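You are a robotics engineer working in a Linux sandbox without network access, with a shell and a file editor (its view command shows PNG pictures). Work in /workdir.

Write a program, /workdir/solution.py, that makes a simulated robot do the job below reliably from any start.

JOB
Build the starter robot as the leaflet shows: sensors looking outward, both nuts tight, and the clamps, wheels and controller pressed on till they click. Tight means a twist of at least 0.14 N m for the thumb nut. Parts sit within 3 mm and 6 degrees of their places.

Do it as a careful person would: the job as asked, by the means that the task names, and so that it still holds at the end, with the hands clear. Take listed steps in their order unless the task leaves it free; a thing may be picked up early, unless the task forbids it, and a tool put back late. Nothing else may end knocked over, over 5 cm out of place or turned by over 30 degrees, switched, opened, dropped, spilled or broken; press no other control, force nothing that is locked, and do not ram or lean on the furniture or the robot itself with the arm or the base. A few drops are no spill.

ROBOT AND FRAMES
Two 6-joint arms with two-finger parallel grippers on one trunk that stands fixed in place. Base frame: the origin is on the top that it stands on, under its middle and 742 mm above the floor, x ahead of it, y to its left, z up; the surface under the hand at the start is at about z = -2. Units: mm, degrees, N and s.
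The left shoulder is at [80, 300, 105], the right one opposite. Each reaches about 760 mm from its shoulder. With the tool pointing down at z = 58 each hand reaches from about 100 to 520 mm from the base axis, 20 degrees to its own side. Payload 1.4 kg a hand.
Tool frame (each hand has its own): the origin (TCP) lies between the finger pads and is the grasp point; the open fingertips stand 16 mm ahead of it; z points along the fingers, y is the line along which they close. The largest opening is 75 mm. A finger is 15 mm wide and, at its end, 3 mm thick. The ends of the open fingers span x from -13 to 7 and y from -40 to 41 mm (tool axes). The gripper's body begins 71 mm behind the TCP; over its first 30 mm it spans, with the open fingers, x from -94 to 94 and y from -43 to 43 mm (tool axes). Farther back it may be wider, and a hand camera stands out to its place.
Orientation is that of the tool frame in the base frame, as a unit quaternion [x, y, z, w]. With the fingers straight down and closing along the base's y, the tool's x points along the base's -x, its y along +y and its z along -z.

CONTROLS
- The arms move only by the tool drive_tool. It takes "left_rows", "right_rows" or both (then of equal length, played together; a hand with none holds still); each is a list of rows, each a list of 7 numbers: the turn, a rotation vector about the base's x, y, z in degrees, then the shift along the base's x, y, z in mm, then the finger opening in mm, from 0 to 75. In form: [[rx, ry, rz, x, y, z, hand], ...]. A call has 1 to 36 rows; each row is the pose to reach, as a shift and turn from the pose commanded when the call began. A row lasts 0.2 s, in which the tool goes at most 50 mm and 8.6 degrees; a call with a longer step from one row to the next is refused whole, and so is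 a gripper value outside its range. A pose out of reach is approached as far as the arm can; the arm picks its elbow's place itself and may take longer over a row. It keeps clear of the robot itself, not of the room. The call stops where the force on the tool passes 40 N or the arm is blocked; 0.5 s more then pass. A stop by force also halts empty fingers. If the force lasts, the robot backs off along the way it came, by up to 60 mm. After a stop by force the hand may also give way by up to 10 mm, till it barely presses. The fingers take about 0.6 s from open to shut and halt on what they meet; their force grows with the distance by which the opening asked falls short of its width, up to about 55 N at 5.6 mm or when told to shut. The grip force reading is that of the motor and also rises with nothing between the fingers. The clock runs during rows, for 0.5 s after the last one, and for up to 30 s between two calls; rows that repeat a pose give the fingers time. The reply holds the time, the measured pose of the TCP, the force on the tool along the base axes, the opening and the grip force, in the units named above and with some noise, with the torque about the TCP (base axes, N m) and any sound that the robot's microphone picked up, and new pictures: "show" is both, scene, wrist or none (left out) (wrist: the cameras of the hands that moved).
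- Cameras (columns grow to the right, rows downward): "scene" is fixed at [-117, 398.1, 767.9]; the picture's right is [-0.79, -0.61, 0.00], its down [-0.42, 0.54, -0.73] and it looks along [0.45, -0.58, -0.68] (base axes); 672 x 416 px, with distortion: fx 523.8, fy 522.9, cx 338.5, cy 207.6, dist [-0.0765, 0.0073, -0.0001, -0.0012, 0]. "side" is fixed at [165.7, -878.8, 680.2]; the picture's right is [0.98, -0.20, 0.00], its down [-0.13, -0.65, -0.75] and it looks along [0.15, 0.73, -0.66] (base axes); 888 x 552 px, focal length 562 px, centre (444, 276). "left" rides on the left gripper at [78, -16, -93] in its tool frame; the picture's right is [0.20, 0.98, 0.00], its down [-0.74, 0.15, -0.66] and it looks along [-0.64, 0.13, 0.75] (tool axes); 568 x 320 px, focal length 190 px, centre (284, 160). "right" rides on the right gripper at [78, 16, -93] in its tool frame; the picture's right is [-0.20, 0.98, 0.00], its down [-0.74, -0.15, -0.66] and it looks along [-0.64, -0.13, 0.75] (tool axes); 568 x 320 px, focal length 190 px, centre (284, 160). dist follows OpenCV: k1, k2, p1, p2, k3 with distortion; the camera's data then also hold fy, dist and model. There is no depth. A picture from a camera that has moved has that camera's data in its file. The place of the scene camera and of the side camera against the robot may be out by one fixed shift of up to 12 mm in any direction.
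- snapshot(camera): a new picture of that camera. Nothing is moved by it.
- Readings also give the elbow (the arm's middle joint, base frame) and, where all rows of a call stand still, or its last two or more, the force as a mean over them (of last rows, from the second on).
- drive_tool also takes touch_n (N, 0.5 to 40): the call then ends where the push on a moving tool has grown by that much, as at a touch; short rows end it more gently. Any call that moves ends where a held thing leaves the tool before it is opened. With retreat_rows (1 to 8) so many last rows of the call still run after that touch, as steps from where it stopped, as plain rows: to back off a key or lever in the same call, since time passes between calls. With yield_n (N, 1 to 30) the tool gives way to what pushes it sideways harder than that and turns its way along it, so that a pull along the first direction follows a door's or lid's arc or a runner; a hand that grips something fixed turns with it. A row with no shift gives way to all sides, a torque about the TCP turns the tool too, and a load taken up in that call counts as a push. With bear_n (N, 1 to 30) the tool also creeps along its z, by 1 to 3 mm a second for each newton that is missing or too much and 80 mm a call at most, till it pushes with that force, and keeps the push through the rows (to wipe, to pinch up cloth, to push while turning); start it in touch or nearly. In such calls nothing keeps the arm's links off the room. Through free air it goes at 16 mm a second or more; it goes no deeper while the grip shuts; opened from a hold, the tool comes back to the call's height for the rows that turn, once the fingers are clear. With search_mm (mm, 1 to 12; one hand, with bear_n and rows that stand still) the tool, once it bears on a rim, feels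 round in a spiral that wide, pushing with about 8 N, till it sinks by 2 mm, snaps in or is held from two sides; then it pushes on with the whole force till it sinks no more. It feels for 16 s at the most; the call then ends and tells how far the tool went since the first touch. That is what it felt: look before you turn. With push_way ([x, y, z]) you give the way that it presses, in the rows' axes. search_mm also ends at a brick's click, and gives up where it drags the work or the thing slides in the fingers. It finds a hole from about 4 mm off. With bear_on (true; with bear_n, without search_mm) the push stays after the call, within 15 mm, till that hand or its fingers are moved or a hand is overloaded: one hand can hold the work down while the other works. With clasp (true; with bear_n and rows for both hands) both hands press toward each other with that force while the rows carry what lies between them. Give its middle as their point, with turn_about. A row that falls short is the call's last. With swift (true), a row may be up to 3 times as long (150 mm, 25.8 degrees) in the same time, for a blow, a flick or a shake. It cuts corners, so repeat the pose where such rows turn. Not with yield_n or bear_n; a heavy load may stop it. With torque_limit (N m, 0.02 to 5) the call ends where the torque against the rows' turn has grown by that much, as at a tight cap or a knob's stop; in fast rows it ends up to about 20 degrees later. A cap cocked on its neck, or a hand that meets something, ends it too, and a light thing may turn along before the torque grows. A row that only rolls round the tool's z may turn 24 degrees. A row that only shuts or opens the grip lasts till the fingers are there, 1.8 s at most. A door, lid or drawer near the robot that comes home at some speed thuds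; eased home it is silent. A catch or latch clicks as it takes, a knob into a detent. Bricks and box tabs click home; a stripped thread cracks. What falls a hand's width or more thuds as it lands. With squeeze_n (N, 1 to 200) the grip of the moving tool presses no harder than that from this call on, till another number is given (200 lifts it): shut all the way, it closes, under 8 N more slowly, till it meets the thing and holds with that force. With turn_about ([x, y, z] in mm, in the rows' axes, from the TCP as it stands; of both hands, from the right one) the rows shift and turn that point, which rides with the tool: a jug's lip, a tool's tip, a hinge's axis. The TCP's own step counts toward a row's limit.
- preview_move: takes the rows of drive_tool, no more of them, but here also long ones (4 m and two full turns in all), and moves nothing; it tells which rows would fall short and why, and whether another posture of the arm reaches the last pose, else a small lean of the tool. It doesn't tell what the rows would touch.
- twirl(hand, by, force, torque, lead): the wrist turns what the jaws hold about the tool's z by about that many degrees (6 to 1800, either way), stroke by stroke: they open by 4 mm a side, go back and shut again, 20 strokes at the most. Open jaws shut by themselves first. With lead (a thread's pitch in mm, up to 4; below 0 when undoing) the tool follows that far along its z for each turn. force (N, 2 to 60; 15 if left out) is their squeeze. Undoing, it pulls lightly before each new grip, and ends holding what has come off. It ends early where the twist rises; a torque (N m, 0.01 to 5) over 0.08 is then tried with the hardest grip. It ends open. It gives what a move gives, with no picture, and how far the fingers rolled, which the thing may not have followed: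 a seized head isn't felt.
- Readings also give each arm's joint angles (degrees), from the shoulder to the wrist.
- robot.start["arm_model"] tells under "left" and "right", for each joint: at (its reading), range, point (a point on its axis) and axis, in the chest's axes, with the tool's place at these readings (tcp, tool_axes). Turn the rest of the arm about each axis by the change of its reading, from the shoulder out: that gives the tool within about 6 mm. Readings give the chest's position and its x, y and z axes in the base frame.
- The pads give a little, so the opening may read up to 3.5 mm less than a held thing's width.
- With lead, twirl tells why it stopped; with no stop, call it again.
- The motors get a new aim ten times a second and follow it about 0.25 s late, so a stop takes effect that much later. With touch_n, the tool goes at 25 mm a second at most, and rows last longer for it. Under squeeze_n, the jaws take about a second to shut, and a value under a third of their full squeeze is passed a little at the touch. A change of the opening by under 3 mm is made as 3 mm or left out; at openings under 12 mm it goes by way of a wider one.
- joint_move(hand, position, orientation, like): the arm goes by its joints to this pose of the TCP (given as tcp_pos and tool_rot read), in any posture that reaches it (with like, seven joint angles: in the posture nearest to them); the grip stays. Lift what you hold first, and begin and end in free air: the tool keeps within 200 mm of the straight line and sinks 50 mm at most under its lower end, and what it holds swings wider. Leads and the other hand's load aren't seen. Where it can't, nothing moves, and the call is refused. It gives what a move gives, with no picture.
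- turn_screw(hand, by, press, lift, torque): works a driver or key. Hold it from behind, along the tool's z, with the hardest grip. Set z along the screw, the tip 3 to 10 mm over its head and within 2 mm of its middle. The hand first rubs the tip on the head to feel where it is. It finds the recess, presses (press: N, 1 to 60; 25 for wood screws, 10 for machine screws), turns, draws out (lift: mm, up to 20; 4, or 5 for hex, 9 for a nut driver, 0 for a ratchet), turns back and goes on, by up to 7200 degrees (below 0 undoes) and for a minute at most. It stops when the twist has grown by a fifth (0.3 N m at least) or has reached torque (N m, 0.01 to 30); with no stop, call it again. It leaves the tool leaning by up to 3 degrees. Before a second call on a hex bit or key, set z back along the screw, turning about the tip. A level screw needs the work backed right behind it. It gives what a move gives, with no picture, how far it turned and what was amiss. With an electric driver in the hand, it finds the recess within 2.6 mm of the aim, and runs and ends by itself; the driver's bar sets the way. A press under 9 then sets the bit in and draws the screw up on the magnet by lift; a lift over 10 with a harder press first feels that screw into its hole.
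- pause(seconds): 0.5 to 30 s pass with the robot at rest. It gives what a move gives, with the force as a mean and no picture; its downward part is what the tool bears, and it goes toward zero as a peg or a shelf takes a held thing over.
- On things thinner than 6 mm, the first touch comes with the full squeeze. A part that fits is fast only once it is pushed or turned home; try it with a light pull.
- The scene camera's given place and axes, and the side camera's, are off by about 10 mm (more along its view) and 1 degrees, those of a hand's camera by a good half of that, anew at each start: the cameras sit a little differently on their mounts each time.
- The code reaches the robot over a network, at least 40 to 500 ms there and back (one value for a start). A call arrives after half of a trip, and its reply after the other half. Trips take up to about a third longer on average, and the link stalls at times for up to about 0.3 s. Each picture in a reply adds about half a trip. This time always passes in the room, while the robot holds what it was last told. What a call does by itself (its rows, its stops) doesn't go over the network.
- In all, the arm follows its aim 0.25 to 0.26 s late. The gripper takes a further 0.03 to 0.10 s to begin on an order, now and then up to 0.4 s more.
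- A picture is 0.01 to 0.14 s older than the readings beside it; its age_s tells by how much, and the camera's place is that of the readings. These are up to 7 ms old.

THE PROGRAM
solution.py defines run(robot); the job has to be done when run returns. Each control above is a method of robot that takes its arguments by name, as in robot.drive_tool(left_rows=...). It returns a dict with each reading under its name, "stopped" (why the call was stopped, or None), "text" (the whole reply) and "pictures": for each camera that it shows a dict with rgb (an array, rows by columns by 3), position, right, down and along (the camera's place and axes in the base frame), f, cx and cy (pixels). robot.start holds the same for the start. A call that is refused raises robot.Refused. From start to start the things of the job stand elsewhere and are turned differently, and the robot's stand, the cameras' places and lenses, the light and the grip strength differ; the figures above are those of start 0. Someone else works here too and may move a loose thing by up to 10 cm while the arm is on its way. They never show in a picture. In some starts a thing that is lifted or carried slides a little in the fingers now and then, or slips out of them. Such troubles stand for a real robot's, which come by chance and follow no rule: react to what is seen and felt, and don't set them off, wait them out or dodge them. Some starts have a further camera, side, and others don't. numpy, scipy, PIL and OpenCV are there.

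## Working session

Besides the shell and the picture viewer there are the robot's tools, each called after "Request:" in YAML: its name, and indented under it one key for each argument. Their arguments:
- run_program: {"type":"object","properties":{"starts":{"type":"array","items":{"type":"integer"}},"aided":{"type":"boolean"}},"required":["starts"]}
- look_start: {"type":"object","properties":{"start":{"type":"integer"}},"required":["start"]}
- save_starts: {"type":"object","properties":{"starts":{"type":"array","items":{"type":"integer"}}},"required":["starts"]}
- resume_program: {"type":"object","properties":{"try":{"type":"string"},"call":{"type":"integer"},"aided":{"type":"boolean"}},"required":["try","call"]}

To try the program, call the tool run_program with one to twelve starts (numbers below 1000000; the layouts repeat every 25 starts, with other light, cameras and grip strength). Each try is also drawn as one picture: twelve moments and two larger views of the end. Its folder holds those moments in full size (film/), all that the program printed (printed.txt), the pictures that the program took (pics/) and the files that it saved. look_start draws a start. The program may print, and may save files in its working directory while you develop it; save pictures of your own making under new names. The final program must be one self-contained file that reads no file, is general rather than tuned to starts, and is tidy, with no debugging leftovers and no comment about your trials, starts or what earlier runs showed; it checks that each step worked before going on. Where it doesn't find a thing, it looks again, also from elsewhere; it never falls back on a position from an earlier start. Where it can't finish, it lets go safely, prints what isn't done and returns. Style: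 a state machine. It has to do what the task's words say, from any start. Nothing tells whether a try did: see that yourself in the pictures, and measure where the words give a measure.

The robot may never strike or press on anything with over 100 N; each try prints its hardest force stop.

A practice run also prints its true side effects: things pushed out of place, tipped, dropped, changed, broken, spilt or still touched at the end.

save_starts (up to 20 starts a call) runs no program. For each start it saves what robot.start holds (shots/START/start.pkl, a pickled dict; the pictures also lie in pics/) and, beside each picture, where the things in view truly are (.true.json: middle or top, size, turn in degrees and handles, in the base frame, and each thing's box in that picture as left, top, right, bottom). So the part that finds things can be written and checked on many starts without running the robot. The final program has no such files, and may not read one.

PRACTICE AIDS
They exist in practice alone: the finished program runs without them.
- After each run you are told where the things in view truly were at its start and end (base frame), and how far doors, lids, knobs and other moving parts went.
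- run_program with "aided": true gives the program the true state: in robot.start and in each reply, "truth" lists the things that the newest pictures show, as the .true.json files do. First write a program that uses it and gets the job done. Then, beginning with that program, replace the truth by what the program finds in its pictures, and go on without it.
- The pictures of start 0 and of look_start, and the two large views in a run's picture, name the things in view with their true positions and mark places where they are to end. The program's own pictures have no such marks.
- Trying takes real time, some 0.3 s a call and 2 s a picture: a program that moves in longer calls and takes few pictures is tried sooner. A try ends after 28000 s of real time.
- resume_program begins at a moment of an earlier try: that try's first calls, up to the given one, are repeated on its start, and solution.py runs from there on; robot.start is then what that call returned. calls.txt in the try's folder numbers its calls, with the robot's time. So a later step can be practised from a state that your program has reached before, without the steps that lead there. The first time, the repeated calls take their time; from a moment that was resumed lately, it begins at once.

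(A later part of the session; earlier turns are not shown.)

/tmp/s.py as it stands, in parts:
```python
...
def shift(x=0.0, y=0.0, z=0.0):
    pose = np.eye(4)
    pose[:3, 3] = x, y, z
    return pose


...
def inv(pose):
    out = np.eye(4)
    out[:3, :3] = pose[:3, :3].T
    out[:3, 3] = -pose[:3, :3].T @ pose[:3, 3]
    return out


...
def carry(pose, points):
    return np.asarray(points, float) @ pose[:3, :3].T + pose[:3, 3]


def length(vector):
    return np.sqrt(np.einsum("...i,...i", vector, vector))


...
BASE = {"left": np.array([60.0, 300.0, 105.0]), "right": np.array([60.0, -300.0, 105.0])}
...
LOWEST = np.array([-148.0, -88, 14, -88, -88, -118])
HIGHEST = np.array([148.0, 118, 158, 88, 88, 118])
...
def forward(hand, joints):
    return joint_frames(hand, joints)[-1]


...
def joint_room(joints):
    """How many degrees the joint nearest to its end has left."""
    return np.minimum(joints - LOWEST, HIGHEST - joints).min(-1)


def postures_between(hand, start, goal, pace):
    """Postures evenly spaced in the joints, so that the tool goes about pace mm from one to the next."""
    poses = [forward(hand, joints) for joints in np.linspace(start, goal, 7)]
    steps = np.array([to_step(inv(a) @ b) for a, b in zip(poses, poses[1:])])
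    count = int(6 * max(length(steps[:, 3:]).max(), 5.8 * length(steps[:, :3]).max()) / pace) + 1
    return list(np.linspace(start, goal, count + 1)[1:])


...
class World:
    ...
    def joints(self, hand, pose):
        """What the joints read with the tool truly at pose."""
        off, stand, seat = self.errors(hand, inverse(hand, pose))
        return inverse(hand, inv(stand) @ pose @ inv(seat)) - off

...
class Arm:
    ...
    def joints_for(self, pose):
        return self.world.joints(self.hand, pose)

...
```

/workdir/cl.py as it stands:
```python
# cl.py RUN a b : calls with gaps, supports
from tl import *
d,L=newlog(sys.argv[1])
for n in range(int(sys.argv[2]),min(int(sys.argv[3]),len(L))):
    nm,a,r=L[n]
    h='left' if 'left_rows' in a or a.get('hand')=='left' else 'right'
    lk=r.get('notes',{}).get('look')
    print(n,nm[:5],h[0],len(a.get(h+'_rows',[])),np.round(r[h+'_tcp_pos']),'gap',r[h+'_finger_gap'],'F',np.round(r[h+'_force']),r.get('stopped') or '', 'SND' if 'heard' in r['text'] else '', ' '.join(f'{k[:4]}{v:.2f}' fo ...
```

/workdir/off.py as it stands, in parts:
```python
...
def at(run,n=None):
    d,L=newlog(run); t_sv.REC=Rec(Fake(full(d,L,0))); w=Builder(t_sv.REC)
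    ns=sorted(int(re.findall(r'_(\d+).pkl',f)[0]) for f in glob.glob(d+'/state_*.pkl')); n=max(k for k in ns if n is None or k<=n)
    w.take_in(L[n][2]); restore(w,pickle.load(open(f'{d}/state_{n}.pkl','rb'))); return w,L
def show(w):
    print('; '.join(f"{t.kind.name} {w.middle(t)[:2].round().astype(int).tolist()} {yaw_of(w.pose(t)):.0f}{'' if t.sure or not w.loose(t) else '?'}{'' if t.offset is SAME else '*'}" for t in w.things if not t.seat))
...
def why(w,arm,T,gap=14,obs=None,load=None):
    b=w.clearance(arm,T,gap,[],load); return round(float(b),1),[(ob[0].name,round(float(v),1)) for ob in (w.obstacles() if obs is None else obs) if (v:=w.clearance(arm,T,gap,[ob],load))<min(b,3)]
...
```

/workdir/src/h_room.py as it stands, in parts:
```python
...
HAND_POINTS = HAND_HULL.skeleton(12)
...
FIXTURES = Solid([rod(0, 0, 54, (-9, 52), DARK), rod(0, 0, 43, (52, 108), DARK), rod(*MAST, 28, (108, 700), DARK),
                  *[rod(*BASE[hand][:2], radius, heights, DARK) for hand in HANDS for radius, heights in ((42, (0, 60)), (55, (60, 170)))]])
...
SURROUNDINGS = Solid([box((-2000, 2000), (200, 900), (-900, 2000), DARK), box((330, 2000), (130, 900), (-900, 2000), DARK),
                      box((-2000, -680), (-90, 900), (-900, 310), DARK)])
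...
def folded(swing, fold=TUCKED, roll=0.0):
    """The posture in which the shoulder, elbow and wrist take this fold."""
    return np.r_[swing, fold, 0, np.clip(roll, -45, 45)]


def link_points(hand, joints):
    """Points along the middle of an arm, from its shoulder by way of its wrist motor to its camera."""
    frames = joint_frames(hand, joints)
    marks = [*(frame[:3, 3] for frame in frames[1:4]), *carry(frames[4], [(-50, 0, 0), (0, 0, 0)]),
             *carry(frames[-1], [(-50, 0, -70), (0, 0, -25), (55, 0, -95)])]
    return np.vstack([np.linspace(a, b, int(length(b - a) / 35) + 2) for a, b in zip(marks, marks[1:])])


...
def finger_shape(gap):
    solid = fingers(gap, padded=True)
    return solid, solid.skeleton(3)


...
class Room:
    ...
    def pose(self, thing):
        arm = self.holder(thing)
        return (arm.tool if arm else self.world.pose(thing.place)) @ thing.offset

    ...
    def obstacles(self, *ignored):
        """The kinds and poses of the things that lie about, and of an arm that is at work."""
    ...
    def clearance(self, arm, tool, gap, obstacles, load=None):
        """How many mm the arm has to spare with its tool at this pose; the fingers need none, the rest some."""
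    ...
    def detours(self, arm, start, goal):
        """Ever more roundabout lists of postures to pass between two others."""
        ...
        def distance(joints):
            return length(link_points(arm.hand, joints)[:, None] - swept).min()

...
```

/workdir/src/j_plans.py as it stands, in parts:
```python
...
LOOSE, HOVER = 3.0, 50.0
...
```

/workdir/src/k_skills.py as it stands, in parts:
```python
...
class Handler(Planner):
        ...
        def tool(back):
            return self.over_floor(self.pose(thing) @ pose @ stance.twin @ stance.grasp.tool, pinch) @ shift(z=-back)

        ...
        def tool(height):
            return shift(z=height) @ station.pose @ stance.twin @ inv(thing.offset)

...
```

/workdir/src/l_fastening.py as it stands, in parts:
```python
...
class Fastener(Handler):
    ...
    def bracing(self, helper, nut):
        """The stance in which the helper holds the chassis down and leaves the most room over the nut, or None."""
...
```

```bash
cd /workdir && cat src/m_builder.py && cat src/h_room.py
```

```text
# ------------------------------------------------------------------ the state machine

PARTS = [kind for kind in KINDS.values() if kind.pinches]
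PATIENCE, MOST_DRAGS = 8, 10
MISHAPS = (Trouble, ArithmeticError, LookupError, ValueError)


class Builder(Fastener):
    """Each state is a method that does one step and gives the next state."""

    def __init__(self, robot):
        super().__init__(robot)
        self.part = self.taking = self.putting = self.trouble = None

    def build(self, state):
        while state:
            try:
                state = state()
            except MISHAPS as trouble:
                log("TROUBLE", repr(trouble), where(trouble))
                self.trouble = trouble
                if isinstance(trouble, Awkward) and self.slides < 3:
                    state = self.shift_chassis
                elif isinstance(trouble, Unhandy) and self.drags < MOST_DRAGS:
                    state = self.draw_near
                else:
                    self.setbacks += 1
                    state = self.recover if self.setbacks < PATIENCE else self.finish

    def open_seats(self):
        """The empty seats of the leaflet's first step that is not done."""
        empty = [seat for seat in SEATS if not any(thing.seat is seat for thing in self.fitted)]
        return [seat for seat in empty if seat.kind is empty[0].kind]

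    def orient(self):
        self.locate_leaflet()
        for arm in self.arms:
            with contextlib.suppress(Trouble):
                self.leave_leaflet(arm)
        self.survey(PARTS, 36)
        self.refine_leaflet(0)
        return self.choose

    def choose(self):
        log("", save(self))
        seats = self.open_seats()
        if any(thing not in self.things for thing in self.fitted) or not self.all_of(KINDS["chassis"]):
            return self.seek_chassis
        if not all(thing.home for thing in self.fitted):
            return self.fasten
        if not seats:
            return self.finish
        if all(thing.seat for thing in self.all_of(seats[0].kind)):
            return self.seek_part
        if self.setbacks in (2, 4, 6) and self.trouble or any(arm.held and arm.held.kind is not seats[0].kind for arm in self.arms):
            return self.put_aside
        self.part, self.taking, self.putting = self.plan(seats)
        return self.deliver if self.holder(self.part) else self.take

    def seek_chassis(self):
        self.survey([KINDS["chassis"]], 25)
        if self.lacking([KINDS["chassis"]]):
            raise Trouble("the chassis was not found")
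        for thing in self.fitted:
            thing.place = self.chassis.place
        self.things += self.fitted
        return self.choose

    def seek_part(self):
        kind = self.open_seats()[0].kind
        for looks in (6, 25):
            self.survey([kind], looks, lambda: self.at_hand(kind))
            self.upset |= set(self.lacking([kind]))
        if all(thing.seat for thing in self.all_of(kind)):
            raise Trouble(f"no {kind.name} was found")
        return self.choose

    def take(self):
        self.pick(self.part, self.taking)
        return self.deliver

    def deliver(self):
        if self.putting.station.seat:
            self.fit(self.part, self.putting)
            return self.tick_off if self.part.home else self.choose
        self.set_down(self.part, self.putting)
        self.stops += 1
        if self.stops > 4:
            raise Trouble(f"the {self.part.kind.name} does not come to lie right")
        return self.choose

    def tick_off(self):
        """A part is home, so the next one gets the full patience."""
        self.setbacks = self.slides = self.drags = self.stops = 0
        for arm in self.arms:
            arm.bumps = arm.bumps[-2:]
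        return self.choose

    def put_aside(self):
        """Empties the hands, so that a part can be taken afresh."""
        self.trouble = None
        for arm in self.arms:
            if arm.held:
                self.set_down(arm.held, self.plan_rest(arm))
        return self.choose

    def shift_chassis(self):
        self.slides += 1
        self.lift_hands()
        self.slide(*self.plan_slide())
        return self.choose

    def draw_near(self):
        """Draws a part that no hand can take to a better place, or first takes away a part that lies next to it."""
        thing, self.drags = self.trouble.thing, self.drags + 1
        gaps = {other: length(self.middle(other) - self.middle(thing)) for other in self.things if self.loose(other) and other.kind in PARTS[1:]}
        neighbours = [other for other in sorted(gaps, key=gaps.get) if 0 < gaps[other] < 160]
        for boldness in (0, 12, 18, 24, 30):
            if way := self.plan_drag(thing, self.bold_obstacles(thing, boldness)):
                log("drag", thing.kind.name, self.middle(thing), boldness, way[0].gap, way[0].tool[:3, 2], round(way[0].station.pose[2, 3] - self.world.table))
                (self.rake if way[0].station.kind is RAKE else self.drag)(thing, *way)
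                return self.choose
            for other in neighbours:
                if stance := best_stance([Station(self, other.kind, self.pose(other), self.bold_obstacles(other, boldness / 2))]):
                    log("clear", other.kind.name)
                    self.pick(other, stance)
                    return self.put_aside
        self.drags = MOST_DRAGS
        raise Trouble(f"the {thing.kind.name} is out of reach")

    def fasten(self):
        part = self.part = next(thing for thing in self.fitted if not thing.home)
        if part.tries > (1 if part.proud > part.seat.snug + 1.5 else 3 if part.seat.hold else 2):
            return self.take_out
        ways = {"motor": self.press_on, "clamp": self.press_on, "wheel": self.squeeze_on, "nut": self.screw_down, "controller": self.press_on}
        ways.get(part.kind.name, self.press_again)(part)
        if not part.home:
            raise Trouble(f"the {part.kind.name} is not fast")
        return self.tick_off

    def take_out(self):
        """Takes a part that has missed its seat off the chassis again."""
        part, stance = self.part, self.stance_at(self.part.kind, self.pose(self.part), self.part)
        self.fitted.remove(part)
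        part.seat, part.place = None, self.world.new_place()
        self.world.put(part.place, self.pose(self.chassis), 2)
        self.pick(part, stance)
        return self.choose

    def recover(self):
        """Forgets what was lost and takes the hands up out of the work."""
        if isinstance(self.trouble, Lost):
            thing, arm = self.trouble.thing, self.holder(self.trouble.thing)
            if not arm or arm.gap < 6:
                self.forget(thing)
            if arm and arm.gap < 6:
                arm.held, self.drops = None, self.drops + 1
                self.setbacks = min(self.setbacks, max(self.drops - 4, 0))
                self.upset.add(thing.kind)
            if thing.seat:
                self.fitted.remove(thing)
                self.upset.add(thing.kind)
        self.lift_hands()
        return self.choose

    def lift_hands(self):
        for arm in sorted(self.arms, key=lambda arm: arm.busy):
            if arm.tool[2, 3] < self.world.table + 85:
                arm.command, arm.busy = None, False
                arm.move(shift(z=10) @ arm.tool @ shift(z=arm.tool[2, 3] - self.world.table - 85), 8)

    def finish(self):
        """Puts down what is held, takes the hands clear of the work and tells what isn't done."""
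        trouble = self.trouble
        for step in (self.lift_hands, self.put_aside, *(functools.partial(step, arm) for step in (self.let_go, self.stand_back) for arm in self.arms)):
            with contextlib.suppress(*MISHAPS):
                step()
        left = [seat.kind.name for seat in SEATS if not any(thing.seat is seat and thing.home for thing in self.fitted)]
        print(f"Stopped because {trouble}. Not done: {', '.join(left)}." if left else "The starter robot is built.")

    def let_go(self, arm):
        """Lowers what an arm still holds till it touches something, and leaves it there."""
        if arm.held:
            arm.move(shift(z=-self.height(arm.held)) @ arm.tool, 4, touch_n=5)
            self.release(arm, arm.gap + 1)
            self.withdraw(arm)

    def stand_back(self, arm):
        self.make_way(arm, self.middle(self.chassis)[None] + [(0, 0, 0), (0, 0, 100)])


def run(robot):
    builder = Builder(robot)
    builder.build(builder.orient)
# ------------------------------------------------------------------ the room that the arms have

HAND_HULL = Solid([box((-92, 13), (-50, 50), (-110, -55), DARK), box((-88, -55), (-45, 45), (-60, -45), DARK),
                   box((55, 97), (-36, 36), (-130, -82), DARK), rod(-44, 0, 36, (-250, -110), DARK, 8)])
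HAND_POINTS = HAND_HULL.skeleton(12)
HAND = Kind("hand", 0, Solid(HAND_HULL.pieces + fingers(0).pieces))
LINK = Kind("link", 0, Solid([rod(0, 0, 55, (-45, 45), DARK, 8)]))
MAST = (-5, 0)
FIXTURES = Solid([rod(0, 0, 54, (-9, 52), DARK), rod(0, 0, 43, (52, 108), DARK), rod(*MAST, 28, (108, 700), DARK),
                  *[rod(*BASE[hand][:2], radius, heights, DARK) for hand in HANDS for radius, heights in ((42, (0, 60)), (55, (60, 170)))]])
FOOTED = Solid(FIXTURES.pieces + [box((14, 106), (BASE[hand][1] - 108, BASE[hand][1] + 108), (-5, 4), DARK) for hand in HANDS])
AMPLE, FAR = 22.0, 33.0
SURROUNDINGS = Solid([box((-2000, 2000), (200, 900), (-900, 2000), DARK), box((330, 2000), (130, 900), (-900, 2000), DARK),
                      box((-2000, -680), (-90, 900), (-900, 310), DARK)])
INWARD = {"left": -1, "right": 1}
DRAWN_IN, TUCKED = (0, 102, 80), (-10, 121, 81)
SCATTER = np.array([18, 15, 15, 12, 8, 30])


def folded(swing, fold=TUCKED, roll=0.0):
    """The posture in which the shoulder, elbow and wrist take this fold."""
    return np.r_[swing, fold, 0, np.clip(roll, -45, 45)]


def link_points(hand, joints):
    """Points along the middle of an arm, from its shoulder by way of its wrist motor to its camera."""
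    frames = joint_frames(hand, joints)
    marks = [*(frame[:3, 3] for frame in frames[1:4]), *carry(frames[4], [(-50, 0, 0), (0, 0, 0)]),
             *carry(frames[-1], [(-50, 0, -70), (0, 0, -25), (55, 0, -95)])]
    return np.vstack([np.linspace(a, b, int(length(b - a) / 35) + 2) for a, b in zip(marks, marks[1:])])


@functools.lru_cache(maxsize=None)
def finger_shape(gap):
    solid = fingers(gap, padded=True)
    return solid, solid.skeleton(3)


def gap_between(one, other, pose):
    """The distance between two (solid, points) pairs, the other at pose in the frame of the one."""
    if length(carry(pose, other[0].middle) - one[0].middle) > one[0].radius + other[0].radius + FAR:
        return FAR
    return min(one[0].distance(carry(pose, other[1]), FAR), other[0].distance(carry(inv(pose), one[1]), FAR))


def paced(postures, spares):
    """Some of the closely spaced postures of a leg: more of them near its ends and where there is little room."""
    index = 0
    while index < len(postures):
        index += int(np.clip(min(min(spares[index:index + 6]) / 5, 1 + index, (len(postures) - index + 1) / 2), 1, 4))
        yield postures[index - 1]


class Room:
    """The arms and the things, and the free ways among them."""

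    def __init__(self, robot):
        self.robot, self.world, self.things, self.upset, self.clicked = robot, World(), [], set(), False
        self.setbacks = self.slides = self.drags = self.stops = self.drops = self.leeway = 0
        self.dice = np.random.default_rng(0)
        self.arms = [Arm(hand, self.world, self.call) for hand in HANDS]
        self.take_in(robot.start)

    def take_in(self, reply):
        for arm in self.arms:
            arm.read(reply)
        self.clicked |= bool(re.search("click|snap", str(reply.get("heard"))))
        for arm in self.arms:
            if arm.held and arm.gap < min(arm.grasp.pinch.width - 5, 6):
                raise Lost(arm.held)
        return reply

    def call(self, control, **arguments):
        try:
            return self.take_in(getattr(self.robot, control)(**arguments))
        except self.robot.Refused as refusal:
            raise Refusal(f"{control} was refused: {refusal}")

    def other(self, arm):
        return self.arms[arm is self.arms[0]]

    def holder(self, thing):
        return next((arm for arm in self.arms if arm.held is thing), None)

    def pose(self, thing):
        arm = self.holder(thing)
        return (arm.tool if arm else self.world.pose(thing.place)) @ thing.offset

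    def add(self, kind, rest, pose, spread):
        thing = Thing(kind, self.world.new_place(), rest)
        self.world.put(thing.place, pose @ inv(rest), spread)
        self.things.append(thing)
        return thing

    def obstacles(self, *ignored):
        """The kinds and poses of the things that lie about, and of an arm that is at work."""
        obstacles = [(thing.kind, self.pose(thing)) for thing in self.things if thing not in ignored and not self.holder(thing)]
        obstacles += [(kind, pose @ shift(x, -self.leeway)) for kind, pose in obstacles
                      for x in (-self.leeway, self.leeway) if x and kind.name == "leaflet"]
        for arm in self.arms:
            if arm.busy and arm not in ignored:
                obstacles += [(HAND, arm.tool)] + [(LINK, shift(*point)) for point in link_points(arm.hand, arm.joints)[:-11:2]]
        return obstacles

    def clearance(self, arm, tool, gap, obstacles, load=None):
        """How many mm the arm has to spare with its tool at this pose; the fingers need none, the rest some."""
        table, back, hand, tips = self.world.table, inv(tool), (HAND_HULL, HAND_POINTS), finger_shape(round(gap))
        hull = carry(tool, HAND_POINTS)
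        spare = [AMPLE, carry(tool, tips[0].corners)[:, 2].min() - table, hull[:, 2].min() - table - 3,
                 FIXTURES.distance(np.vstack([hull, carry(tool, tips[0].corners)]), FAR) - 6 + self.setbacks]
        if load:
            spare.append(carry(tool @ load.offset, load.kind.solid.corners)[:, 2].min() - table)
        for kind, pose in obstacles:
            shape, tall = (kind.solid, kind.skeleton), kind.name == "leaflet"
            spare += [gap_between(tips, shape, back @ pose) - 8 * tall, gap_between(hand, shape, back @ pose) - 3 - 8 * tall]
            if tall:
                links = link_points(arm.hand, inverse(arm.hand, tool))[7:-8]
                wall = min(SURROUNDINGS.distance(carry(inv(pose), links), 80) - 45, SURROUNDINGS.distance(carry(inv(pose), hull), 80) - 15,
                           length(links[:, :2] - MAST).min() - 75)
                spare += [kind.solid.distance(carry(inv(pose), links), 80) - 50, max(wall, wall / 3)]
            if load:
                spare.append(gap_between((load.kind.solid, load.kind.skeleton), shape, inv(load.offset) @ back @ pose))
        return min(spare)

    def raised(self, arm, joints, height):
        """The posture with the tool lifted to this height."""
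        pose = forward(arm.hand, joints)
        return np.clip(inverse(arm.hand, shift(z=max(height - pose[2, 3], 0)) @ pose), LOWEST + 4, HIGHEST - 4)

    def detours(self, arm, start, goal):
        """Ever more roundabout lists of postures to pass between two others."""
        yield []
        for drawn_in in ([], *([folded(joints[0], fold, joints[5]) for joints in (start, goal)] for fold in (DRAWN_IN, TUCKED))):
            for height in (85, 110, 140):
                yield [self.raised(arm, start, height), *drawn_in, self.raised(arm, goal, height)]
        for _ in range(200):
            yield [self.raised(arm, joints + (folded(joints[0]) - joints) * self.dice.random() + self.dice.normal(0, SCATTER), 100)
                   for joints in (start, goal)]

    def route(self, arm, goal, gap):
        """Postures that lead to the posture goal through free air, with more room the farther they are from the two ends."""
        start, obstacles, ways = arm.joints, self.obstacles(arm), []

        def spare(joints):
            bumps = [length(joint_frames(arm.hand, joints)[4][:3, 3] - bump) / 2 - 15 for bump in arm.bumps]
            return min([self.clearance(arm, self.world.tool(arm.hand, joints), gap, obstacles, arm.held), *bumps])

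        ends = np.array([forward(arm.hand, joints)[:3, 3] for joints in (start, goal)])
        least = np.array([spare(start), spare(goal)]) - 1
        floor = min(8, *least) - self.setbacks
        for detour in self.detours(arm, start, goal):
            legs = [postures_between(arm.hand, a, b, 11) for a, b in itertools.pairwise([start, *detour, goal])]
            postures = np.vstack(legs)
            spares = list(itertools.takewhile(lambda room: room >= floor, map(spare, postures)))
            if len(spares) == len(postures):
                away = np.array([length(ends - forward(arm.hand, joints)[:3, 3]) for joints in postures])
                wished = np.minimum(least + away / 2, np.maximum(least, 0) + away / 5).min(1).clip(max=18)
                shares = np.split(spares, np.cumsum([len(leg) for leg in legs]))
                ways.append(((wished - spares).max(), [joints for leg in zip(legs, shares) for joints in paced(*leg)]))
                ways.sort(key=lambda way: way[0])
                if ways[0][0] < len(ways):
                    break
        if not ways:
            raise Trouble(f"the {arm.hand} arm has no free way")
        return ways[0][1] + [goal]

    def travel(self, arm, goal, opening=None, **options):
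        """Takes the arm to the posture goal; the other arm first gets out of its way, unless it is at work."""
        postures = self.route(arm, goal, max(arm.gap, opening or 0))
        if not self.other(arm).busy:
            self.make_way(self.other(arm), np.vstack([link_points(arm.hand, joints) for joints in postures]))
        return self.follow(arm, postures, opening, **options)

    def make_way(self, arm, swept):
        """Folds the arm and swings it aside if it is near these points."""
        def distance(joints):
            return length(link_points(arm.hand, joints)[:, None] - swept).min()

        aside = [folded(swing * INWARD[arm.hand], fold) for fold in (TUCKED, DRAWN_IN) for swing in sorted(range(-120, 106, 15), key=abs)]
        for joints in sorted([arm.joints, *aside], key=lambda joints: -min(distance(joints) + 8 * (joints is arm.joints), 215)):
            if distance(joints) < 115:
                break
            if joints is arm.joints:
                return
            if self.clearance(arm, self.world.tool(arm.hand, joints), arm.gap, self.obstacles(arm)) > 5:
                with contextlib.suppress(Trouble):
                    self.follow(arm, self.route(arm, joints, arm.gap))
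                    return
        raise Trouble(f"the {arm.hand} arm cannot get out of the way")

    def follow(self, arm, postures, opening=None, **options):
        """Plays the postures, and goes on after a row that fell a little short; backs off what blocks the arm, and notes where."""
        start, goal = arm.joints, postures[-1]
        if (np.abs(arm.lag - arm.free_lag) > STICKING).any():
            arm.anchor()
        for _ in range(5):
            reply = arm.play(postures + [goal] * ("show" in options), opening, **options)
            misses = np.abs(np.subtract(postures, arm.joints)).max(1)
            if reply["stopped"] or "meet" in reply["text"]:
                arm.bumps.append(joint_frames(arm.hand, postures[min(misses.argmin() + 1, len(misses) - 1)])[4][:3, 3])
                if reply["stopped"]:
                    arm.send([start, *postures][max(misses.argmin() - 1, 0):][:1])
                break
            if misses[-1] < 5 or length(apart(forward(arm.hand, arm.joints), forward(arm.hand, goal))) < 12:
                arm.free_lag = arm.lag
                return reply
            postures = postures[misses.argmin() + 1:] or [goal]
        raise Trouble(f"the {arm.hand} arm did not arrive")
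```

```bash
cd /workdir && cat src/e_world.py && grep -n "BRACE" -A3 src/f_kit.py && cat off.py && cat t_br2.py
```

```text
# ------------------------------------------------------------------ where the tools and the things truly are

OFFSETS, SAG, STAND, SEATING, DRIFT = np.arange(30).reshape(5, 6)
ARM_SPREAD = np.ravel([(0.8, 1.0, 1.2, 1.8, 1.5, 4.5), (0.01, 0.04, 0.05, 0.3, 0.35, 0.01), (0.9, 0.9, 0.01, 3.5, 3.5, 2.5),
                       (0.2, 0.2, 0.01, 0.25, 0.15, 0.5), (0.15, 0.15, 0.15, 0.35, 0.35, 0.35)])
USUAL_SAG = np.array([0, 0.03, 0.04, 0.75, 0.8, 0])
USUAL_TORQUES = np.array([0, 7, 5, 0, 0, 0])
FIRST = {"left": 0, "right": len(ARM_SPREAD)}
TABLE = 2 * len(ARM_SPREAD)


class World:
    """A Kalman filter over the errors of the arms' readings, the table's height and each thing's x, y and yaw."""

    def __init__(self):
        self.state = np.r_[np.zeros(TABLE), -2.0]
        self.cov = np.diag(np.r_[ARM_SPREAD, ARM_SPREAD, 5.0] ** 2)

    @property
    def table(self):
        return self.state[TABLE]

    def new_place(self):
        self.state, self.cov = np.pad(self.state, (0, 3)), np.pad(self.cov, (0, 3))
        return np.arange(len(self.state) - 3, len(self.state))

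    def put(self, place, pose, spread):
        """Forgets what was known of a place and starts it anew."""
        self.state[place] = pose[0, 3], pose[1, 3], yaw_of(pose)
        self.cov[place], self.cov[:, place] = 0, 0
        self.loosen(place, spread)

    def loosen(self, place, spread):
        self.cov[place, place] += np.square(spread)

    def pose(self, place):
        x, y, yaw = self.state[place]
        return shift(x, y, self.table) @ turn(z=yaw)

    def travel(self, hand, degrees):
        """The part of an arm's error that depends on its posture fades as its joints move."""
        drift, kept = FIRST[hand] + DRIFT, 0.97 * np.exp(-degrees / 60)
        self.state[drift] *= kept
        self.cov[drift] *= kept
        self.cov[:, drift] *= kept
        self.cov[drift, drift] += (1 - kept ** 2) * ARM_SPREAD[DRIFT] ** 2

    def errors(self, hand, joints):
        """The errors of the joints, of the arm's stand and of the tool's seat at these readings."""
        state = self.state[FIRST[hand]:]
        torques = gravity_torques(joint_frames(hand, joints)) - USUAL_TORQUES
        return (state[OFFSETS] + (USUAL_SAG + state[SAG]) * torques,
                shift(*BASE[hand]) @ to_pose(state[STAND]) @ shift(*-BASE[hand]), to_pose(state[SEATING] + state[DRIFT]))

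    def tool(self, hand, joints):
        off, stand, seat = self.errors(hand, joints)
        return stand @ forward(hand, joints + off) @ seat

    def joints(self, hand, pose):
        """What the joints read with the tool truly at pose."""
        off, stand, seat = self.errors(hand, inverse(hand, pose))
        return inverse(hand, inv(stand) @ pose @ inv(seat)) - off

    def slopes(self, hand, joints, place, pose):
        """How the state steps a thing at pose, which rides on place, against the tool."""
        slopes, first = np.zeros((6, len(self.state))), FIRST[hand]
        frames = joint_frames(hand, joints + self.errors(hand, joints)[0])
        axes = -np.array([restep(inv(frame) @ pose)[:, axis] for frame, axis in zip(frames, AXES)]).T
        slopes[:, first + OFFSETS], slopes[:, first + SAG] = axes, axes * (gravity_torques(frames) - USUAL_TORQUES)
        slopes[:, first + STAND] = -restep(shift(*-BASE[hand]) @ pose)
        slopes[:, first + SEATING] = slopes[:, first + DRIFT] = -restep(inv(frames[-1]) @ pose)
        slopes[:, np.r_[place, TABLE]] = restep(inv(shift(*self.pose(place)[:3, 3])) @ pose)[:, [3, 4, 2, 5]]
        return slopes

    def learn(self, slopes, weight, pull):
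        """Takes in normal equations for a step that follows the state by slopes."""
        cross = self.cov @ slopes.T
        gain = cross @ np.linalg.inv(np.eye(len(pull)) + weight @ slopes @ cross)
        self.state = self.state + gain @ pull
        self.cov = self.cov - gain @ weight @ cross.T
        self.cov = (self.cov + self.cov.T) / 2


163:BRACE = Kind("top of the chassis", 0, MOTOR, pinches=[Pinch(shift(z=11) @ turn(x=lean), 0, room=0) for lean in (0, 32, 50)], twins=spins("z", 18))
164-RAKE = Kind("far side of a part", 0, MOTOR, twins=spins("z", 36), easy_tilt=38,
165-            pinches=[Pinch(turn(x=lean) @ shift(y=gap / 2), gap, gap / 6, room=0) for gap in (0, 72) for lean in (16, 30, 44, 56, 66, 76)])
166-ON_THREAD = Grasp(Pinch(SAME, 22, room=11), shift(z=14 + PAD) @ DOWN @ shift(1.3))
167:BRACE_SPOTS = [shift(x, -17, PLATE + height) for x, height in ((-33, 0), (-11, 16.4), (11, 16.4), (33, 0))]
168-
169-
# offline restore: from off import *; w,L=at('039_start12',33)
from t_sv import *
import t_sv
def at(run,n=None):
    d,L=newlog(run); t_sv.REC=Rec(Fake(full(d,L,0))); w=Builder(t_sv.REC)
    ns=sorted(int(re.findall(r'_(\d+).pkl',f)[0]) for f in glob.glob(d+'/state_*.pkl')); n=max(k for k in ns if n is None or k<=n)
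    w.take_in(L[n][2]); restore(w,pickle.load(open(f'{d}/state_{n}.pkl','rb'))); return w,L
def show(w):
    print('; '.join(f"{t.kind.name} {w.middle(t)[:2].round().astype(int).tolist()} {yaw_of(w.pose(t)):.0f}{'' if t.sure or not w.loose(t) else '?'}{'' if t.offset is SAME else '*'}" for t in w.things if not t.seat))
import tl,time
tl.log=lambda *a:print(*a); tl.tilts=tilts
def why(w,arm,T,gap=14,obs=None,load=None):
    b=w.clearance(arm,T,gap,[],load); return round(float(b),1),[(ob[0].name,round(float(v),1)) for ob in (w.obstacles() if obs is None else obs) if (v:=w.clearance(arm,T,gap,[ob],load))<min(b,3)]
def whys(w,s,k=6):
    for side in (0,1):
      c=s.costs[side]
      for j in np.argsort(c.ravel())[:k]:
        i,tw=np.unravel_index(j,c.shape); p=s.kind.grasps[i].pinch; tool=w.over_floor(s.tools[i,tw],p)
        if np.isfinite(c[i,tw]): print(side,round(c[i,tw],1),p.width,tool[:3,2],round(tool[2,3]-s.tools[i,tw,2,3],1),[why(w,w.arms[side],T,p.width+3 if s.seat else p.gap,s.obstacles) for T in (tool,s.hovers[i,tw])])
from off import *
from multiprocessing import Pool
tl.BRACE_SPOTS[:]=[shift(s*x,y,PLATE) for s in (-1,1) for x,y in ((33,-17),(37,-10))]
w,L=at('052_start69',1040); w.things=[t for t in w.things if t.seat or t is w.chassis or t is w.leaflet]
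for t in [t for t in w.things if t.kind.name=='controller']: w.things.remove(t)
for a in w.arms: a.held=None
nuts=[t for t in w.fitted if t.kind.name=='nut']; print(w.pose(w.leaflet)[:2,3],len(nuts))
def f(xy):
    out=[]
    for yaw in range(-180,180,20):
        w.world.put(w.chassis.place,shift(*xy)@turn(z=yaw),1); o=[]
        for nut in nuts:
            braces=filter(None,(w.bracing(a,nut) for a in w.arms))
            o.append(max((len(w.stroke(b,nut)) for b in braces),default=0))
        out.append(f"{o[0]:2}/{o[1]:<2}")
    return f"{xy[0]:3},{xy[1]:<4} "+' '.join(out)
print(' '*8,*[f'{y:^5}' for y in range(-180,180,20)])
with Pool(2) as p: print(*p.map(f,[(x,y) for y in (0,100,200) for x in (250,320,400)]),sep='\n')
```

```bash
cd /workdir && time python3 t_br2.py 2>&1 | tail -12
```

```text
[546.8  15.3] 2
         -180  -160  -140  -120  -100   -80   -60   -40   -20    0    20    40    60    80    100   120   140   160 
250,0    12/10 11/9  14/4  10/7   0/6   0/0   6/7   3/12 10/9  10/11  2/6   7/7   7/10  6/8   9/7   8/7   4/5   6/0 
320,0    10/10 10/24 14/25 17/4  10/0   7/7   6/16  9/12 24/10 10/10  7/2   8/3   2/8  13/9  10/12  7/9   3/9   0/6 
400,0     0/1  13/6  15/3  18/0   8/0   2/2   2/6   0/10  1/14  4/5   0/0  13/5  16/8  14/10 11/13  8/15  0/6   0/6 
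250,100   8/5   9/8  12/24 10/6   0/6   0/7   5/17  7/17  7/14  8/11 21/9  10/0   2/4  13/5  10/6   8/6   7/0   1/0 
320,100   5/28 10/10 13/23 11/22  1/22  5/20  7/17  7/14 26/12 24/12 22/4  18/0  17/5  14/7  11/10  8/8   6/8   0/0 
400,100   0/2   6/4   4/4   1/5   1/8   1/13  0/17  0/15 10/15 25/6  22/2  20/0  18/4  15/6  12/7   9/7   7/2   0/0 
250,200   0/0   5/0   4/9   2/25  0/22  5/21  7/22  7/20  6/17  8/11 23/2  22/1  12/0  11/2  10/5  10/5   9/0   0/0 
320,200   1/0   0/3   0/27  0/23  5/23  7/21  7/22  7/20  6/17 25/13 24/6  21/6  20/0  17/0  14/0  11/0   8/0   0/0 
400,200   0/0   0/7   0/13  0/25  5/24  4/21  7/19  7/17 28/16 27/6  24/6  21/0  20/0  17/0  14/0  11/0   0/0   0/0 
real	3m17.534s
user	6m6.903s
sys	0m1.545s
```

```bash
cd /workdir && python3 d.py 052_start63 540 620 | cut -c1-220 | head -50; ls runs/052_start63/state_* | tail -5; cat src/f_kit.py | sed -n 60,166p
```

```text
550 picked -1.2 [ 0. 0.1 -0. 0.1 0.1 -0. ] 
554 above [ 0.1 0.3 0. -0.1 -0.6 13.7] T[297, 382, 23]126/0 - 
555 in [-0.4 -0.1 0.2 0.6 -0.5 10.8] [ 1. -0.5 4. ] T[297, 382, 23]126/0 - 
556 in [-0.6 0. 0.4 0.6 -0.6 10.7] [-0.5 -0.2 5.1] T[297, 382, 23]126/0 - 
560 wiggled [-1.4 -0.9 0.5 -3.3 2. 9.9] [0.2 0.8 1.5] T[297, 381, 23]126/0 - 
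561 in [-0.3 -0.3 -0.8 -0.1 0.8 4.9] [ 0.2 -1.1 1.1] T[297, 382, 23]126/0 - 
562 in [-0.4 -0.2 -0.3 -0.1 0.8 4.6] [ 0.5 -1.3 6.4] T[297, 382, 23]126/0 - 
564 release 10.0 -0.3 
565 fitted nut False 6.2 0.5 T[297, 382, 23]126/0 - 
565 brace ('left', 25) 0 
565 TROUBLE Awkward('the two hands have no room at the nut') [('fasten', 2665), ('screw_down', 2511)] 
565 slide left [ -0. -0. -105. 15. -150. -0.] 90 5 9 
574 release 4.600000000000001 0.5 
576 brace ('right', 29) 96 
576 TROUBLE Trouble('the right arm has no free way') [('fasten', 2665), ('screw_down', 2513), ('straddle', 2074), ('travel', 1118)] 
576 brace ('right', 30) 96 
576 TROUBLE Trouble('the right arm has no free way') [('fasten', 2665), ('screw_down', 2513), ('straddle', 2074), ('travel', 1118)] 
576 brace ('right', 30) 96 
576 TROUBLE Trouble('the right arm has no free way') [('fasten', 2665), ('screw_down', 2513), ('straddle', 2074), ('travel', 1118)] 
576 brace ('right', 31) 96 
576 TROUBLE Trouble('the right arm has no free way') [('fasten', 2665), ('screw_down', 2513), ('straddle', 2074), ('travel', 1118)] 
576 brace ('right', 36) 88 
576 TROUBLE Awkward('the two hands have no room at the nut') [('fasten', 2665), ('screw_down', 2511)] 
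576 slide left [ 0. 0. 0. 15. -60. 0.] 6 0 2 
584 release 4.600000000000001 0.5 
586 brace ('right', 25) 80 
586 TROUBLE Trouble('the right arm has no free way') [('fasten', 2665), ('screw_down', 2513), ('straddle', 2074), ('travel', 1118)] 
586 brace ('right', 27) 80 
586 TROUBLE Trouble('the right arm has no free way') [('fasten', 2665), ('screw_down', 2513), ('straddle', 2074), ('travel', 1118)] 
586 brace ('right', 31) 80 
586 TROUBLE Trouble('the right arm has no free way') [('fasten', 2665), ('screw_down', 2513), ('straddle', 2074), ('travel', 1118)] 
586 brace ('right', 32) 88 
586 TROUBLE Trouble('the right arm has no free way') [('fasten', 2665), ('screw_down', 2513), ('straddle', 2074), ('travel', 1118)] 
runs/052_start63/state_565.pkl
runs/052_start63/state_576.pkl
runs/052_start63/state_586.pkl
runs/052_start63/state_66.pkl
runs/052_start63/state_84.pkl


@dataclass(eq=False)
class Seat:
    """A part's pose on the chassis, and how far out of it, along way, it may land on rims and begins to bind.
    What holds it, the wall that guides it in, the slant of a push on it, and the least and most presses that it gets."""
    kind: Kind
    pose: np.ndarray
    rims: tuple
    snug: float = 0.0
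    hold: str = ""
    way: tuple = (0, 0, 1)
    wall: tuple = (0, 0, 0)
    slant: float = 0.0
    presses: tuple = (0, 4)

    @property
    def entry(self):
        return self.rims[0]

    @property
    def foot(self):
        """Where a push on the part passes into the chassis."""
        return np.r_[np.median(carry(self.pose, self.kind.skeleton), 0)[:2], carry(self.pose, self.kind.solid.corners)[:, 2].min() + 4]

    @property
    def push(self):
        """The way to push on the part: at the chassis' edge it slants inward, so as not to tip it."""
        return np.r_[-self.slant * unit(self.foot[:2]), -1]

    @property
    def short(self):
        """How far short of its seat the part is brought, if it is made fast in a step of its own."""
        return self.snug * (self.hold in ("hooks", "shaft", "thread"))


@dataclass(eq=False)
class Thing:
    """A thing rides at offset on a place of the world, or in the tool of the arm that holds it."""
    kind: Kind
    place: np.ndarray
    offset: np.ndarray
    seat: Seat = None
    belief: float = 0.0
    lead: float = 0.0
    home: bool = False
    screwed: float = 0.0
    twist: float = 0.0
    tries: int = 0

    @property
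    def proud(self):
        """How far it stands out of its seat."""
        return apart(self.seat.pose, self.offset)[3:] @ self.seat.way

    @property
    def sure(self):
        """Whether enough views agree that it is there, and on the way it lies."""
        return self.belief >= 1.5 and self.lead >= 0.2


def spins(axis, count, height=0.0):
    return [shift(z=height) @ turn(**{axis: 360 * index / count}) @ shift(z=-height) for index in range(count)]


ACROSS = turn(z=90)
KINDS = {kind.name: kind for kind in (
    Kind("chassis", 1, CHASSIS, [BLUE], [Pinch(shift(0, POSTS[0][1], PLATE + 23) @ ACROSS, 57, room=18)]),
    Kind("motor", 2, MOTOR, [BRASS, BRONZE], [Pinch(shift(z=15), 16), Pinch(shift(z=17) @ ACROSS, 36.3, 16, floor=11)], spins("x", 4, 8)),
    Kind("clamp", 2, CLAMP, [ORANGE], [Pinch(shift(-4, 0, 6.9) @ turn(y=-90), 23), Pinch(shift(-10.8, 0, 6.9) @ turn(y=-90) @ ACROSS, 13.8)],
         spins("x", 2, 6.9), [turn(y=90), turn(y=-90), turn(x=90)], {0: 11.25, 1: 22.5, 2: 0, 3: 0}),
    Kind("wheel", 2, WHEEL, [BLACK], [Pinch(shift(z=24), 40), Pinch(shift(z=38) @ ACROSS, 12, 30)], spins("x", 24, 24), [SAME, turn(y=90), turn(y=-90)],
         {1: 11.25, 2: 0, 3: 0}),
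    Kind("battery", 1, BATTERY, [YELLOW], [Pinch(shift(z=13.5), 22), Pinch(shift(z=13.5) @ ACROSS, 44, 10), Pinch(shift(z=6) @ ACROSS, 44, 30)],
         spins("z", 2), [turn(x=90), turn(x=180)], {0: 22.5, 1: 11.25}),
    Kind("sensor", 3, SENSOR, [BLACK, GREEN, RED],
         [Pinch(shift(z=20) @ ACROSS, 18), Pinch(shift(0, -5, 23) @ turn(x=3) @ ACROSS, 18, 20), Pinch(shift(z=29), 8, 24)],
         falls=[turn(x=-90), turn(x=67), turn(y=90), turn(y=-90)], leans={0: 0, 1: 0, 2: 0, 3: 0, 4: 0}),
    Kind("spacer", 4, SPACER, [CREAM], [Pinch(shift(z=21), 12)], spins("z", 24), [turn(x=90)], {0: 11.25, 1: 0}),
    Kind("deck", 1, DECK, [JADE], [Pinch(shift(z=21.5) @ ACROSS, 21), Pinch(shift(z=22), 34.8, 24)], falls=[SAME], leans={1: 0}),
    Kind("nut", 2, NUT, [BRASS], [Pinch(shift(z=12.5), 22), Pinch(shift(z=8), 22, 30)], spins("z", 24), [turn(x=180), turn(y=90)], {0: 11.25, 2: 11.25}),
    Kind("controller", 1, CONTROLLER, [NAVY],
         [Pinch(shift(0, -2, 18.8) @ ACROSS, 14, floor=12.6), Pinch(shift(z=12), 38, 10),
          *[Pinch(shift(7 * side, 0, 12) @ turn(y=-7.5 * side), 38, 14) for side in (-1, 1)]],
         falls=[turn(y=180), turn(y=110), turn(y=-110)], leans={0: 22.5, 2: 11.25, 3: 11.25}),
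    Kind("strip", 1, STRIP, [WHITE], twins=spins("z", 2)),
    Kind("wheel stand", 2, WHEEL_STAND), Kind("deck stand", 1, DECK_STAND), Kind("leaflet", 1, LEAFLET))}

SIDES = ((1, SAME), (-1, turn(z=180)))
ON_PLATE = shift(z=PLATE)
SEATS = [
    *[Seat(KINDS["motor"], ON_PLATE @ shift(24 * side, AXLE) @ facing, (9.5, 6.8, 5), 2.8, wall=(-side, 0, 0), presses=(0, 2))
      for side, facing in SIDES],
    *[Seat(KINDS["clamp"], ON_PLATE @ shift(24 * side, AXLE, 9.6) @ turn(y=90) @ shift(z=-6.9), (16, 6.8), 4, "hooks") for side, _ in SIDES],
    *[Seat(KINDS["wheel"], ON_PLATE @ shift(53 * side, AXLE, -16) @ facing, (10,), 3, "shaft", (side, 0, 0)) for side, facing in SIDES],
    Seat(KINDS["battery"], ON_PLATE @ shift(0, -17.5, 1.4), (3,)),
    *[Seat(KINDS["sensor"], ON_PLATE @ slot, (7.9,), 5, slant=0.2, presses=(2, 4)) for slot in SLOTS],
    *[Seat(KINDS["spacer"], ON_PLATE @ shift(x, y), (37, 26) if y > AXLE else (30.7,)) for x, y in POSTS],
    Seat(KINDS["deck"], ON_PLATE @ shift(0, AXLE, 12), (13, 7)),
    *[Seat(KINDS["nut"], ON_PLATE @ shift(x, y, 26), (11.2,), 5.5, "thread") for x, y in POSTS[2:]],
    Seat(KINDS["controller"], ON_PLATE @ shift(0, AXLE + 1.2, 27.8), (6,), 4.5, "click")]
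AXLE_ENDS = Kind("axle", 0, MOTOR, pinches=[Pinch(shift(10, 0, 16.2) @ ACROSS, 56, room=8, floor=PLATE + 10.2)])
FINGERTIPS = Kind("top of a part", 0, MOTOR, pinches=[Pinch(shift(z=9), 0, room=0)], twins=spins("z", 12), easy_tilt=2.5)
BRACE = Kind("top of the chassis", 0, MOTOR, pinches=[Pinch(shift(z=11) @ turn(x=lean), 0, room=0) for lean in (0, 32, 50)], twins=spins("z", 18))
RAKE = Kind("far side of a part", 0, MOTOR, twins=spins("z", 36), easy_tilt=38,
            pinches=[Pinch(turn(x=lean) @ shift(y=gap / 2), gap, gap / 6, room=0) for gap in (0, 72) for lean in (16, 30, 44, 56, 66, 76)])
ON_THREAD = Grasp(Pinch(SAME, 22, room=11), shift(z=14 + PAD) @ DOWN @ shift(1.3))
```

```bash
cd /workdir && cat > t_63.py <<'E'
from off import *
w,L=at('052_start63',586); show(w)
print([ (t.kind.name,t.home) for t in w.fitted if t.kind.name in('nut','deck')], [a.joints.round() for a in w.arms], [a.bumps for a in w.arms], [a.busy for a in w.arms], w.setbacks, w.leeway)
nut=[t for t in w.fitted if t.kind.name=='nut'][-1]
arm=w.arms[1]
b=w.bracing(arm,nut)
goal=arm.joints_for(b.tool@shift(z=-HOVER)); print(goal.round())
obs=w.obstacles(arm)
def sp(j): return why(w,arm,w.world.tool(arm.hand,j),arm.gap,obs)
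print(arm.gap,sp(arm.joints),sp(goal))
for k,d in zip(range(10),w.detours(arm,arm.joints,goal)):
    ps=np.vstack([postures_between(arm.hand,a,c,11) for a,c in itertools.pairwise([arm.joints,*d,goal])])
    v=[w.clearance(arm,w.world.tool(arm.hand,j),arm.gap,obs) for j in ps]; i=np.argmin(v)
    print(k,len(ps),i,ps[i].round(),round(v[i],1),sp(ps[i]))
E
python3 t_63.py 2>&1 | tail -20
```

```text
leaflet [562, -39] -133; nut [134, 167] 6; strip [182, -59] 43; controller [612, 360] -63; chassis [320, 186] 24; wheel stand [132, 62] -156; wheel stand [467, 138] 44; deck stand [633, 245] -132
[('nut', False), ('deck', np.True_)] [array([-22.,  -2., 112.,  62.,   7.,  44.]), array([-120.,   -0.,  102.,   80.,   -0.,    0.])] [[], []] [False, False] 0 0
[ 40.  49.  62.  45. -55.   9.]
14.5 (22.0, []) (22.0, [])
0 131 60 [-46.  23.  83.  64. -26.   4.] -86.1 (22.0, [('leaflet', -86.1)])
1 133 61 [-46.  23.  83.  65. -26.   4.] -85.9 (22.0, [('leaflet', -85.9)])
2 136 61 [-46.  23.  80.  67. -26.   4.] -85.7 (22.0, [('leaflet', -85.7)])
3 138 61 [-46.  23.  76.  71. -26.   4.] -85.9 (22.0, [('leaflet', -85.9)])
4 117 39 [-44.   0. 102.  80.   0.   4.] -47.1 (22.0, [('leaflet', -47.1)])
5 120 39 [-44.   0. 102.  80.   0.   4.] -47.1 (22.0, [('leaflet', -47.1)])
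6 122 39 [-44.   0. 102.  80.   0.   4.] -47.1 (22.0, [('leaflet', -47.1)])
7 132 47 [-44. -10. 121.  81.   0.   4.] -26.8 (22.0, [('leaflet', -26.8)])
8 135 47 [-44. -10. 121.  81.   0.   4.] -26.8 (22.0, [('leaflet', -26.8)])
9 138 47 [-44. -10. 121.  81.   0.   4.] -26.8 (22.0, [('leaflet', -26.8)])
```

```bash
cd /workdir && cat > t_63.py <<'E'
from off import *
w,L=at('052_start63',586)
arm=w.arms[1]
prev=None
for i,l in enumerate(L):
    r=l[2]
    if not isinstance(r,dict) or 'right_joint angles' not in r: continue
    j=np.array(r['right_joint angles'])
    if prev is None or abs(j[0]-prev)>25: print(i,l[0],j.round()); prev=j[0]
    if i>600: break
P=w.pose(w.leaflet)
for sw in range(-120,30,15):
    j=folded(sw); T=w.world.tool(arm.hand,j); links=link_points(arm.hand,j)[7:-8]; hull=carry(T,HAND_POINTS)
    print(sw,round(SURROUNDINGS.distance(carry(inv(P),links),180)),round(SURROUNDINGS.distance(carry(inv(P),hull),180)),carry(inv(P),hull)[:,1].max().round(),length(hull[:,:2]-BASE['right'][:2]).max().round())
E
python3 t_63.py 2>&1 | tail -42
```

```text
0 start [ 11.   5.   0. 100.  77.  90.  11.]
9 drive_tool [ 60.   4.   0. 105.  71.  90.   0.]
12 drive_tool [ 24. -15.   0. 122.  73.  90. -40.]
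14 drive_tool [ 75. -10.   0. 121.  81.  90.  -0.]
16 drive_tool [-109.  -43.    0.  101.   84.   80.  -56.]
-120 166 118 12.0 260.0
-105 103 63 67.0 260.0
-90 48 19 111.0 260.0
-75 5 -11 141.0 260.0
-60 -23 -26 156.0 260.0
-45 -34 -36 166.0 260.0
-30 -27 -31 161.0 260.0
-15 -4 -20 150.0 260.0
0 35 9 121.0 260.0
15 87 52 78.0 260.0
```

```bash
cd /workdir && cat > t_63.py <<'E'
from off import *
w,L=at('052_start63',586)
arm=w.arms[1]
print(LOWEST,HIGHEST)
out=[]
for j2 in range(-60,1,5):
  for j3 in range(70,150,5):
    for j4 in range(40,90,5):
        j=folded(0,(j2,j3,j4))
        if joint_room(j)<5: continue
        T=forward(arm.hand,j); links=link_points(arm.hand,j)[7:-8]-BASE['right']; hull=np.vstack([carry(T,HAND_POINTS),carry(T,finger_shape(75)[0].corners)])
        fx=FIXTURES.distance(hull,100); hull=hull-BASE['right']
        out.append((round(max(links[:,0].max()+45,hull[:,0].max()+15)),round(45-links[:,0].min()),round(fx),j2,j3,j4,T[:3,3].round()))
out.sort(key=lambda o:o[0])
for o in [o for o in out if o[2]>25][:60:4]: print(o)
j=folded(0); T=forward(arm.hand,j); links=link_points(arm.hand,j)[7:-8]-BASE['right']; print(links[:,0].max()+45,links[:,0].min(),T[:3,3])
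E
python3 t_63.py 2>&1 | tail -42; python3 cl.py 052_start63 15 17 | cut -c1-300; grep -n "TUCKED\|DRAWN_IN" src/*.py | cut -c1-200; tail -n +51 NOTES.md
```

```text
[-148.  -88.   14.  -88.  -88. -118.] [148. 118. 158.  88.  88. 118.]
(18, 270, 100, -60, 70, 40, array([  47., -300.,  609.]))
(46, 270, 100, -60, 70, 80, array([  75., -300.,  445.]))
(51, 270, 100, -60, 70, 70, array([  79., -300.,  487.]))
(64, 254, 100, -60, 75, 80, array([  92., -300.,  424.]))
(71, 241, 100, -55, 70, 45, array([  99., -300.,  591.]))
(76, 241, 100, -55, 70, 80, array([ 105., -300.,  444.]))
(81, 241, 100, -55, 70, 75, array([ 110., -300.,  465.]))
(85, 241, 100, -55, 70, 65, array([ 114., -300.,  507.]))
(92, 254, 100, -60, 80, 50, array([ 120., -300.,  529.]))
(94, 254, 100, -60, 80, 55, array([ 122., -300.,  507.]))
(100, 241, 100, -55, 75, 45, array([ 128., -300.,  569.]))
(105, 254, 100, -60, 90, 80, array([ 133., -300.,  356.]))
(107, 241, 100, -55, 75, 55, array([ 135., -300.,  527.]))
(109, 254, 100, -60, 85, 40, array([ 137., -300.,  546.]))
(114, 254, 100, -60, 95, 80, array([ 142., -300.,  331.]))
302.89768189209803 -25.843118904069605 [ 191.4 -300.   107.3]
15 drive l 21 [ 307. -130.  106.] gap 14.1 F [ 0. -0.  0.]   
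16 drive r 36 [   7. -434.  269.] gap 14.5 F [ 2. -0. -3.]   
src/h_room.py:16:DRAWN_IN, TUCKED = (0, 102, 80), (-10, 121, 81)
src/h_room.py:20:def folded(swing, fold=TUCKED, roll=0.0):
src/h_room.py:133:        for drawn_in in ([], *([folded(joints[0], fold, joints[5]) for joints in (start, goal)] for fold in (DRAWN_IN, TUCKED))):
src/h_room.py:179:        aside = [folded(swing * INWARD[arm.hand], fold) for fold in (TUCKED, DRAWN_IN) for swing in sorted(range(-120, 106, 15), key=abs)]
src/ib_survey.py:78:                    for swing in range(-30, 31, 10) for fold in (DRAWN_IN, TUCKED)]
```

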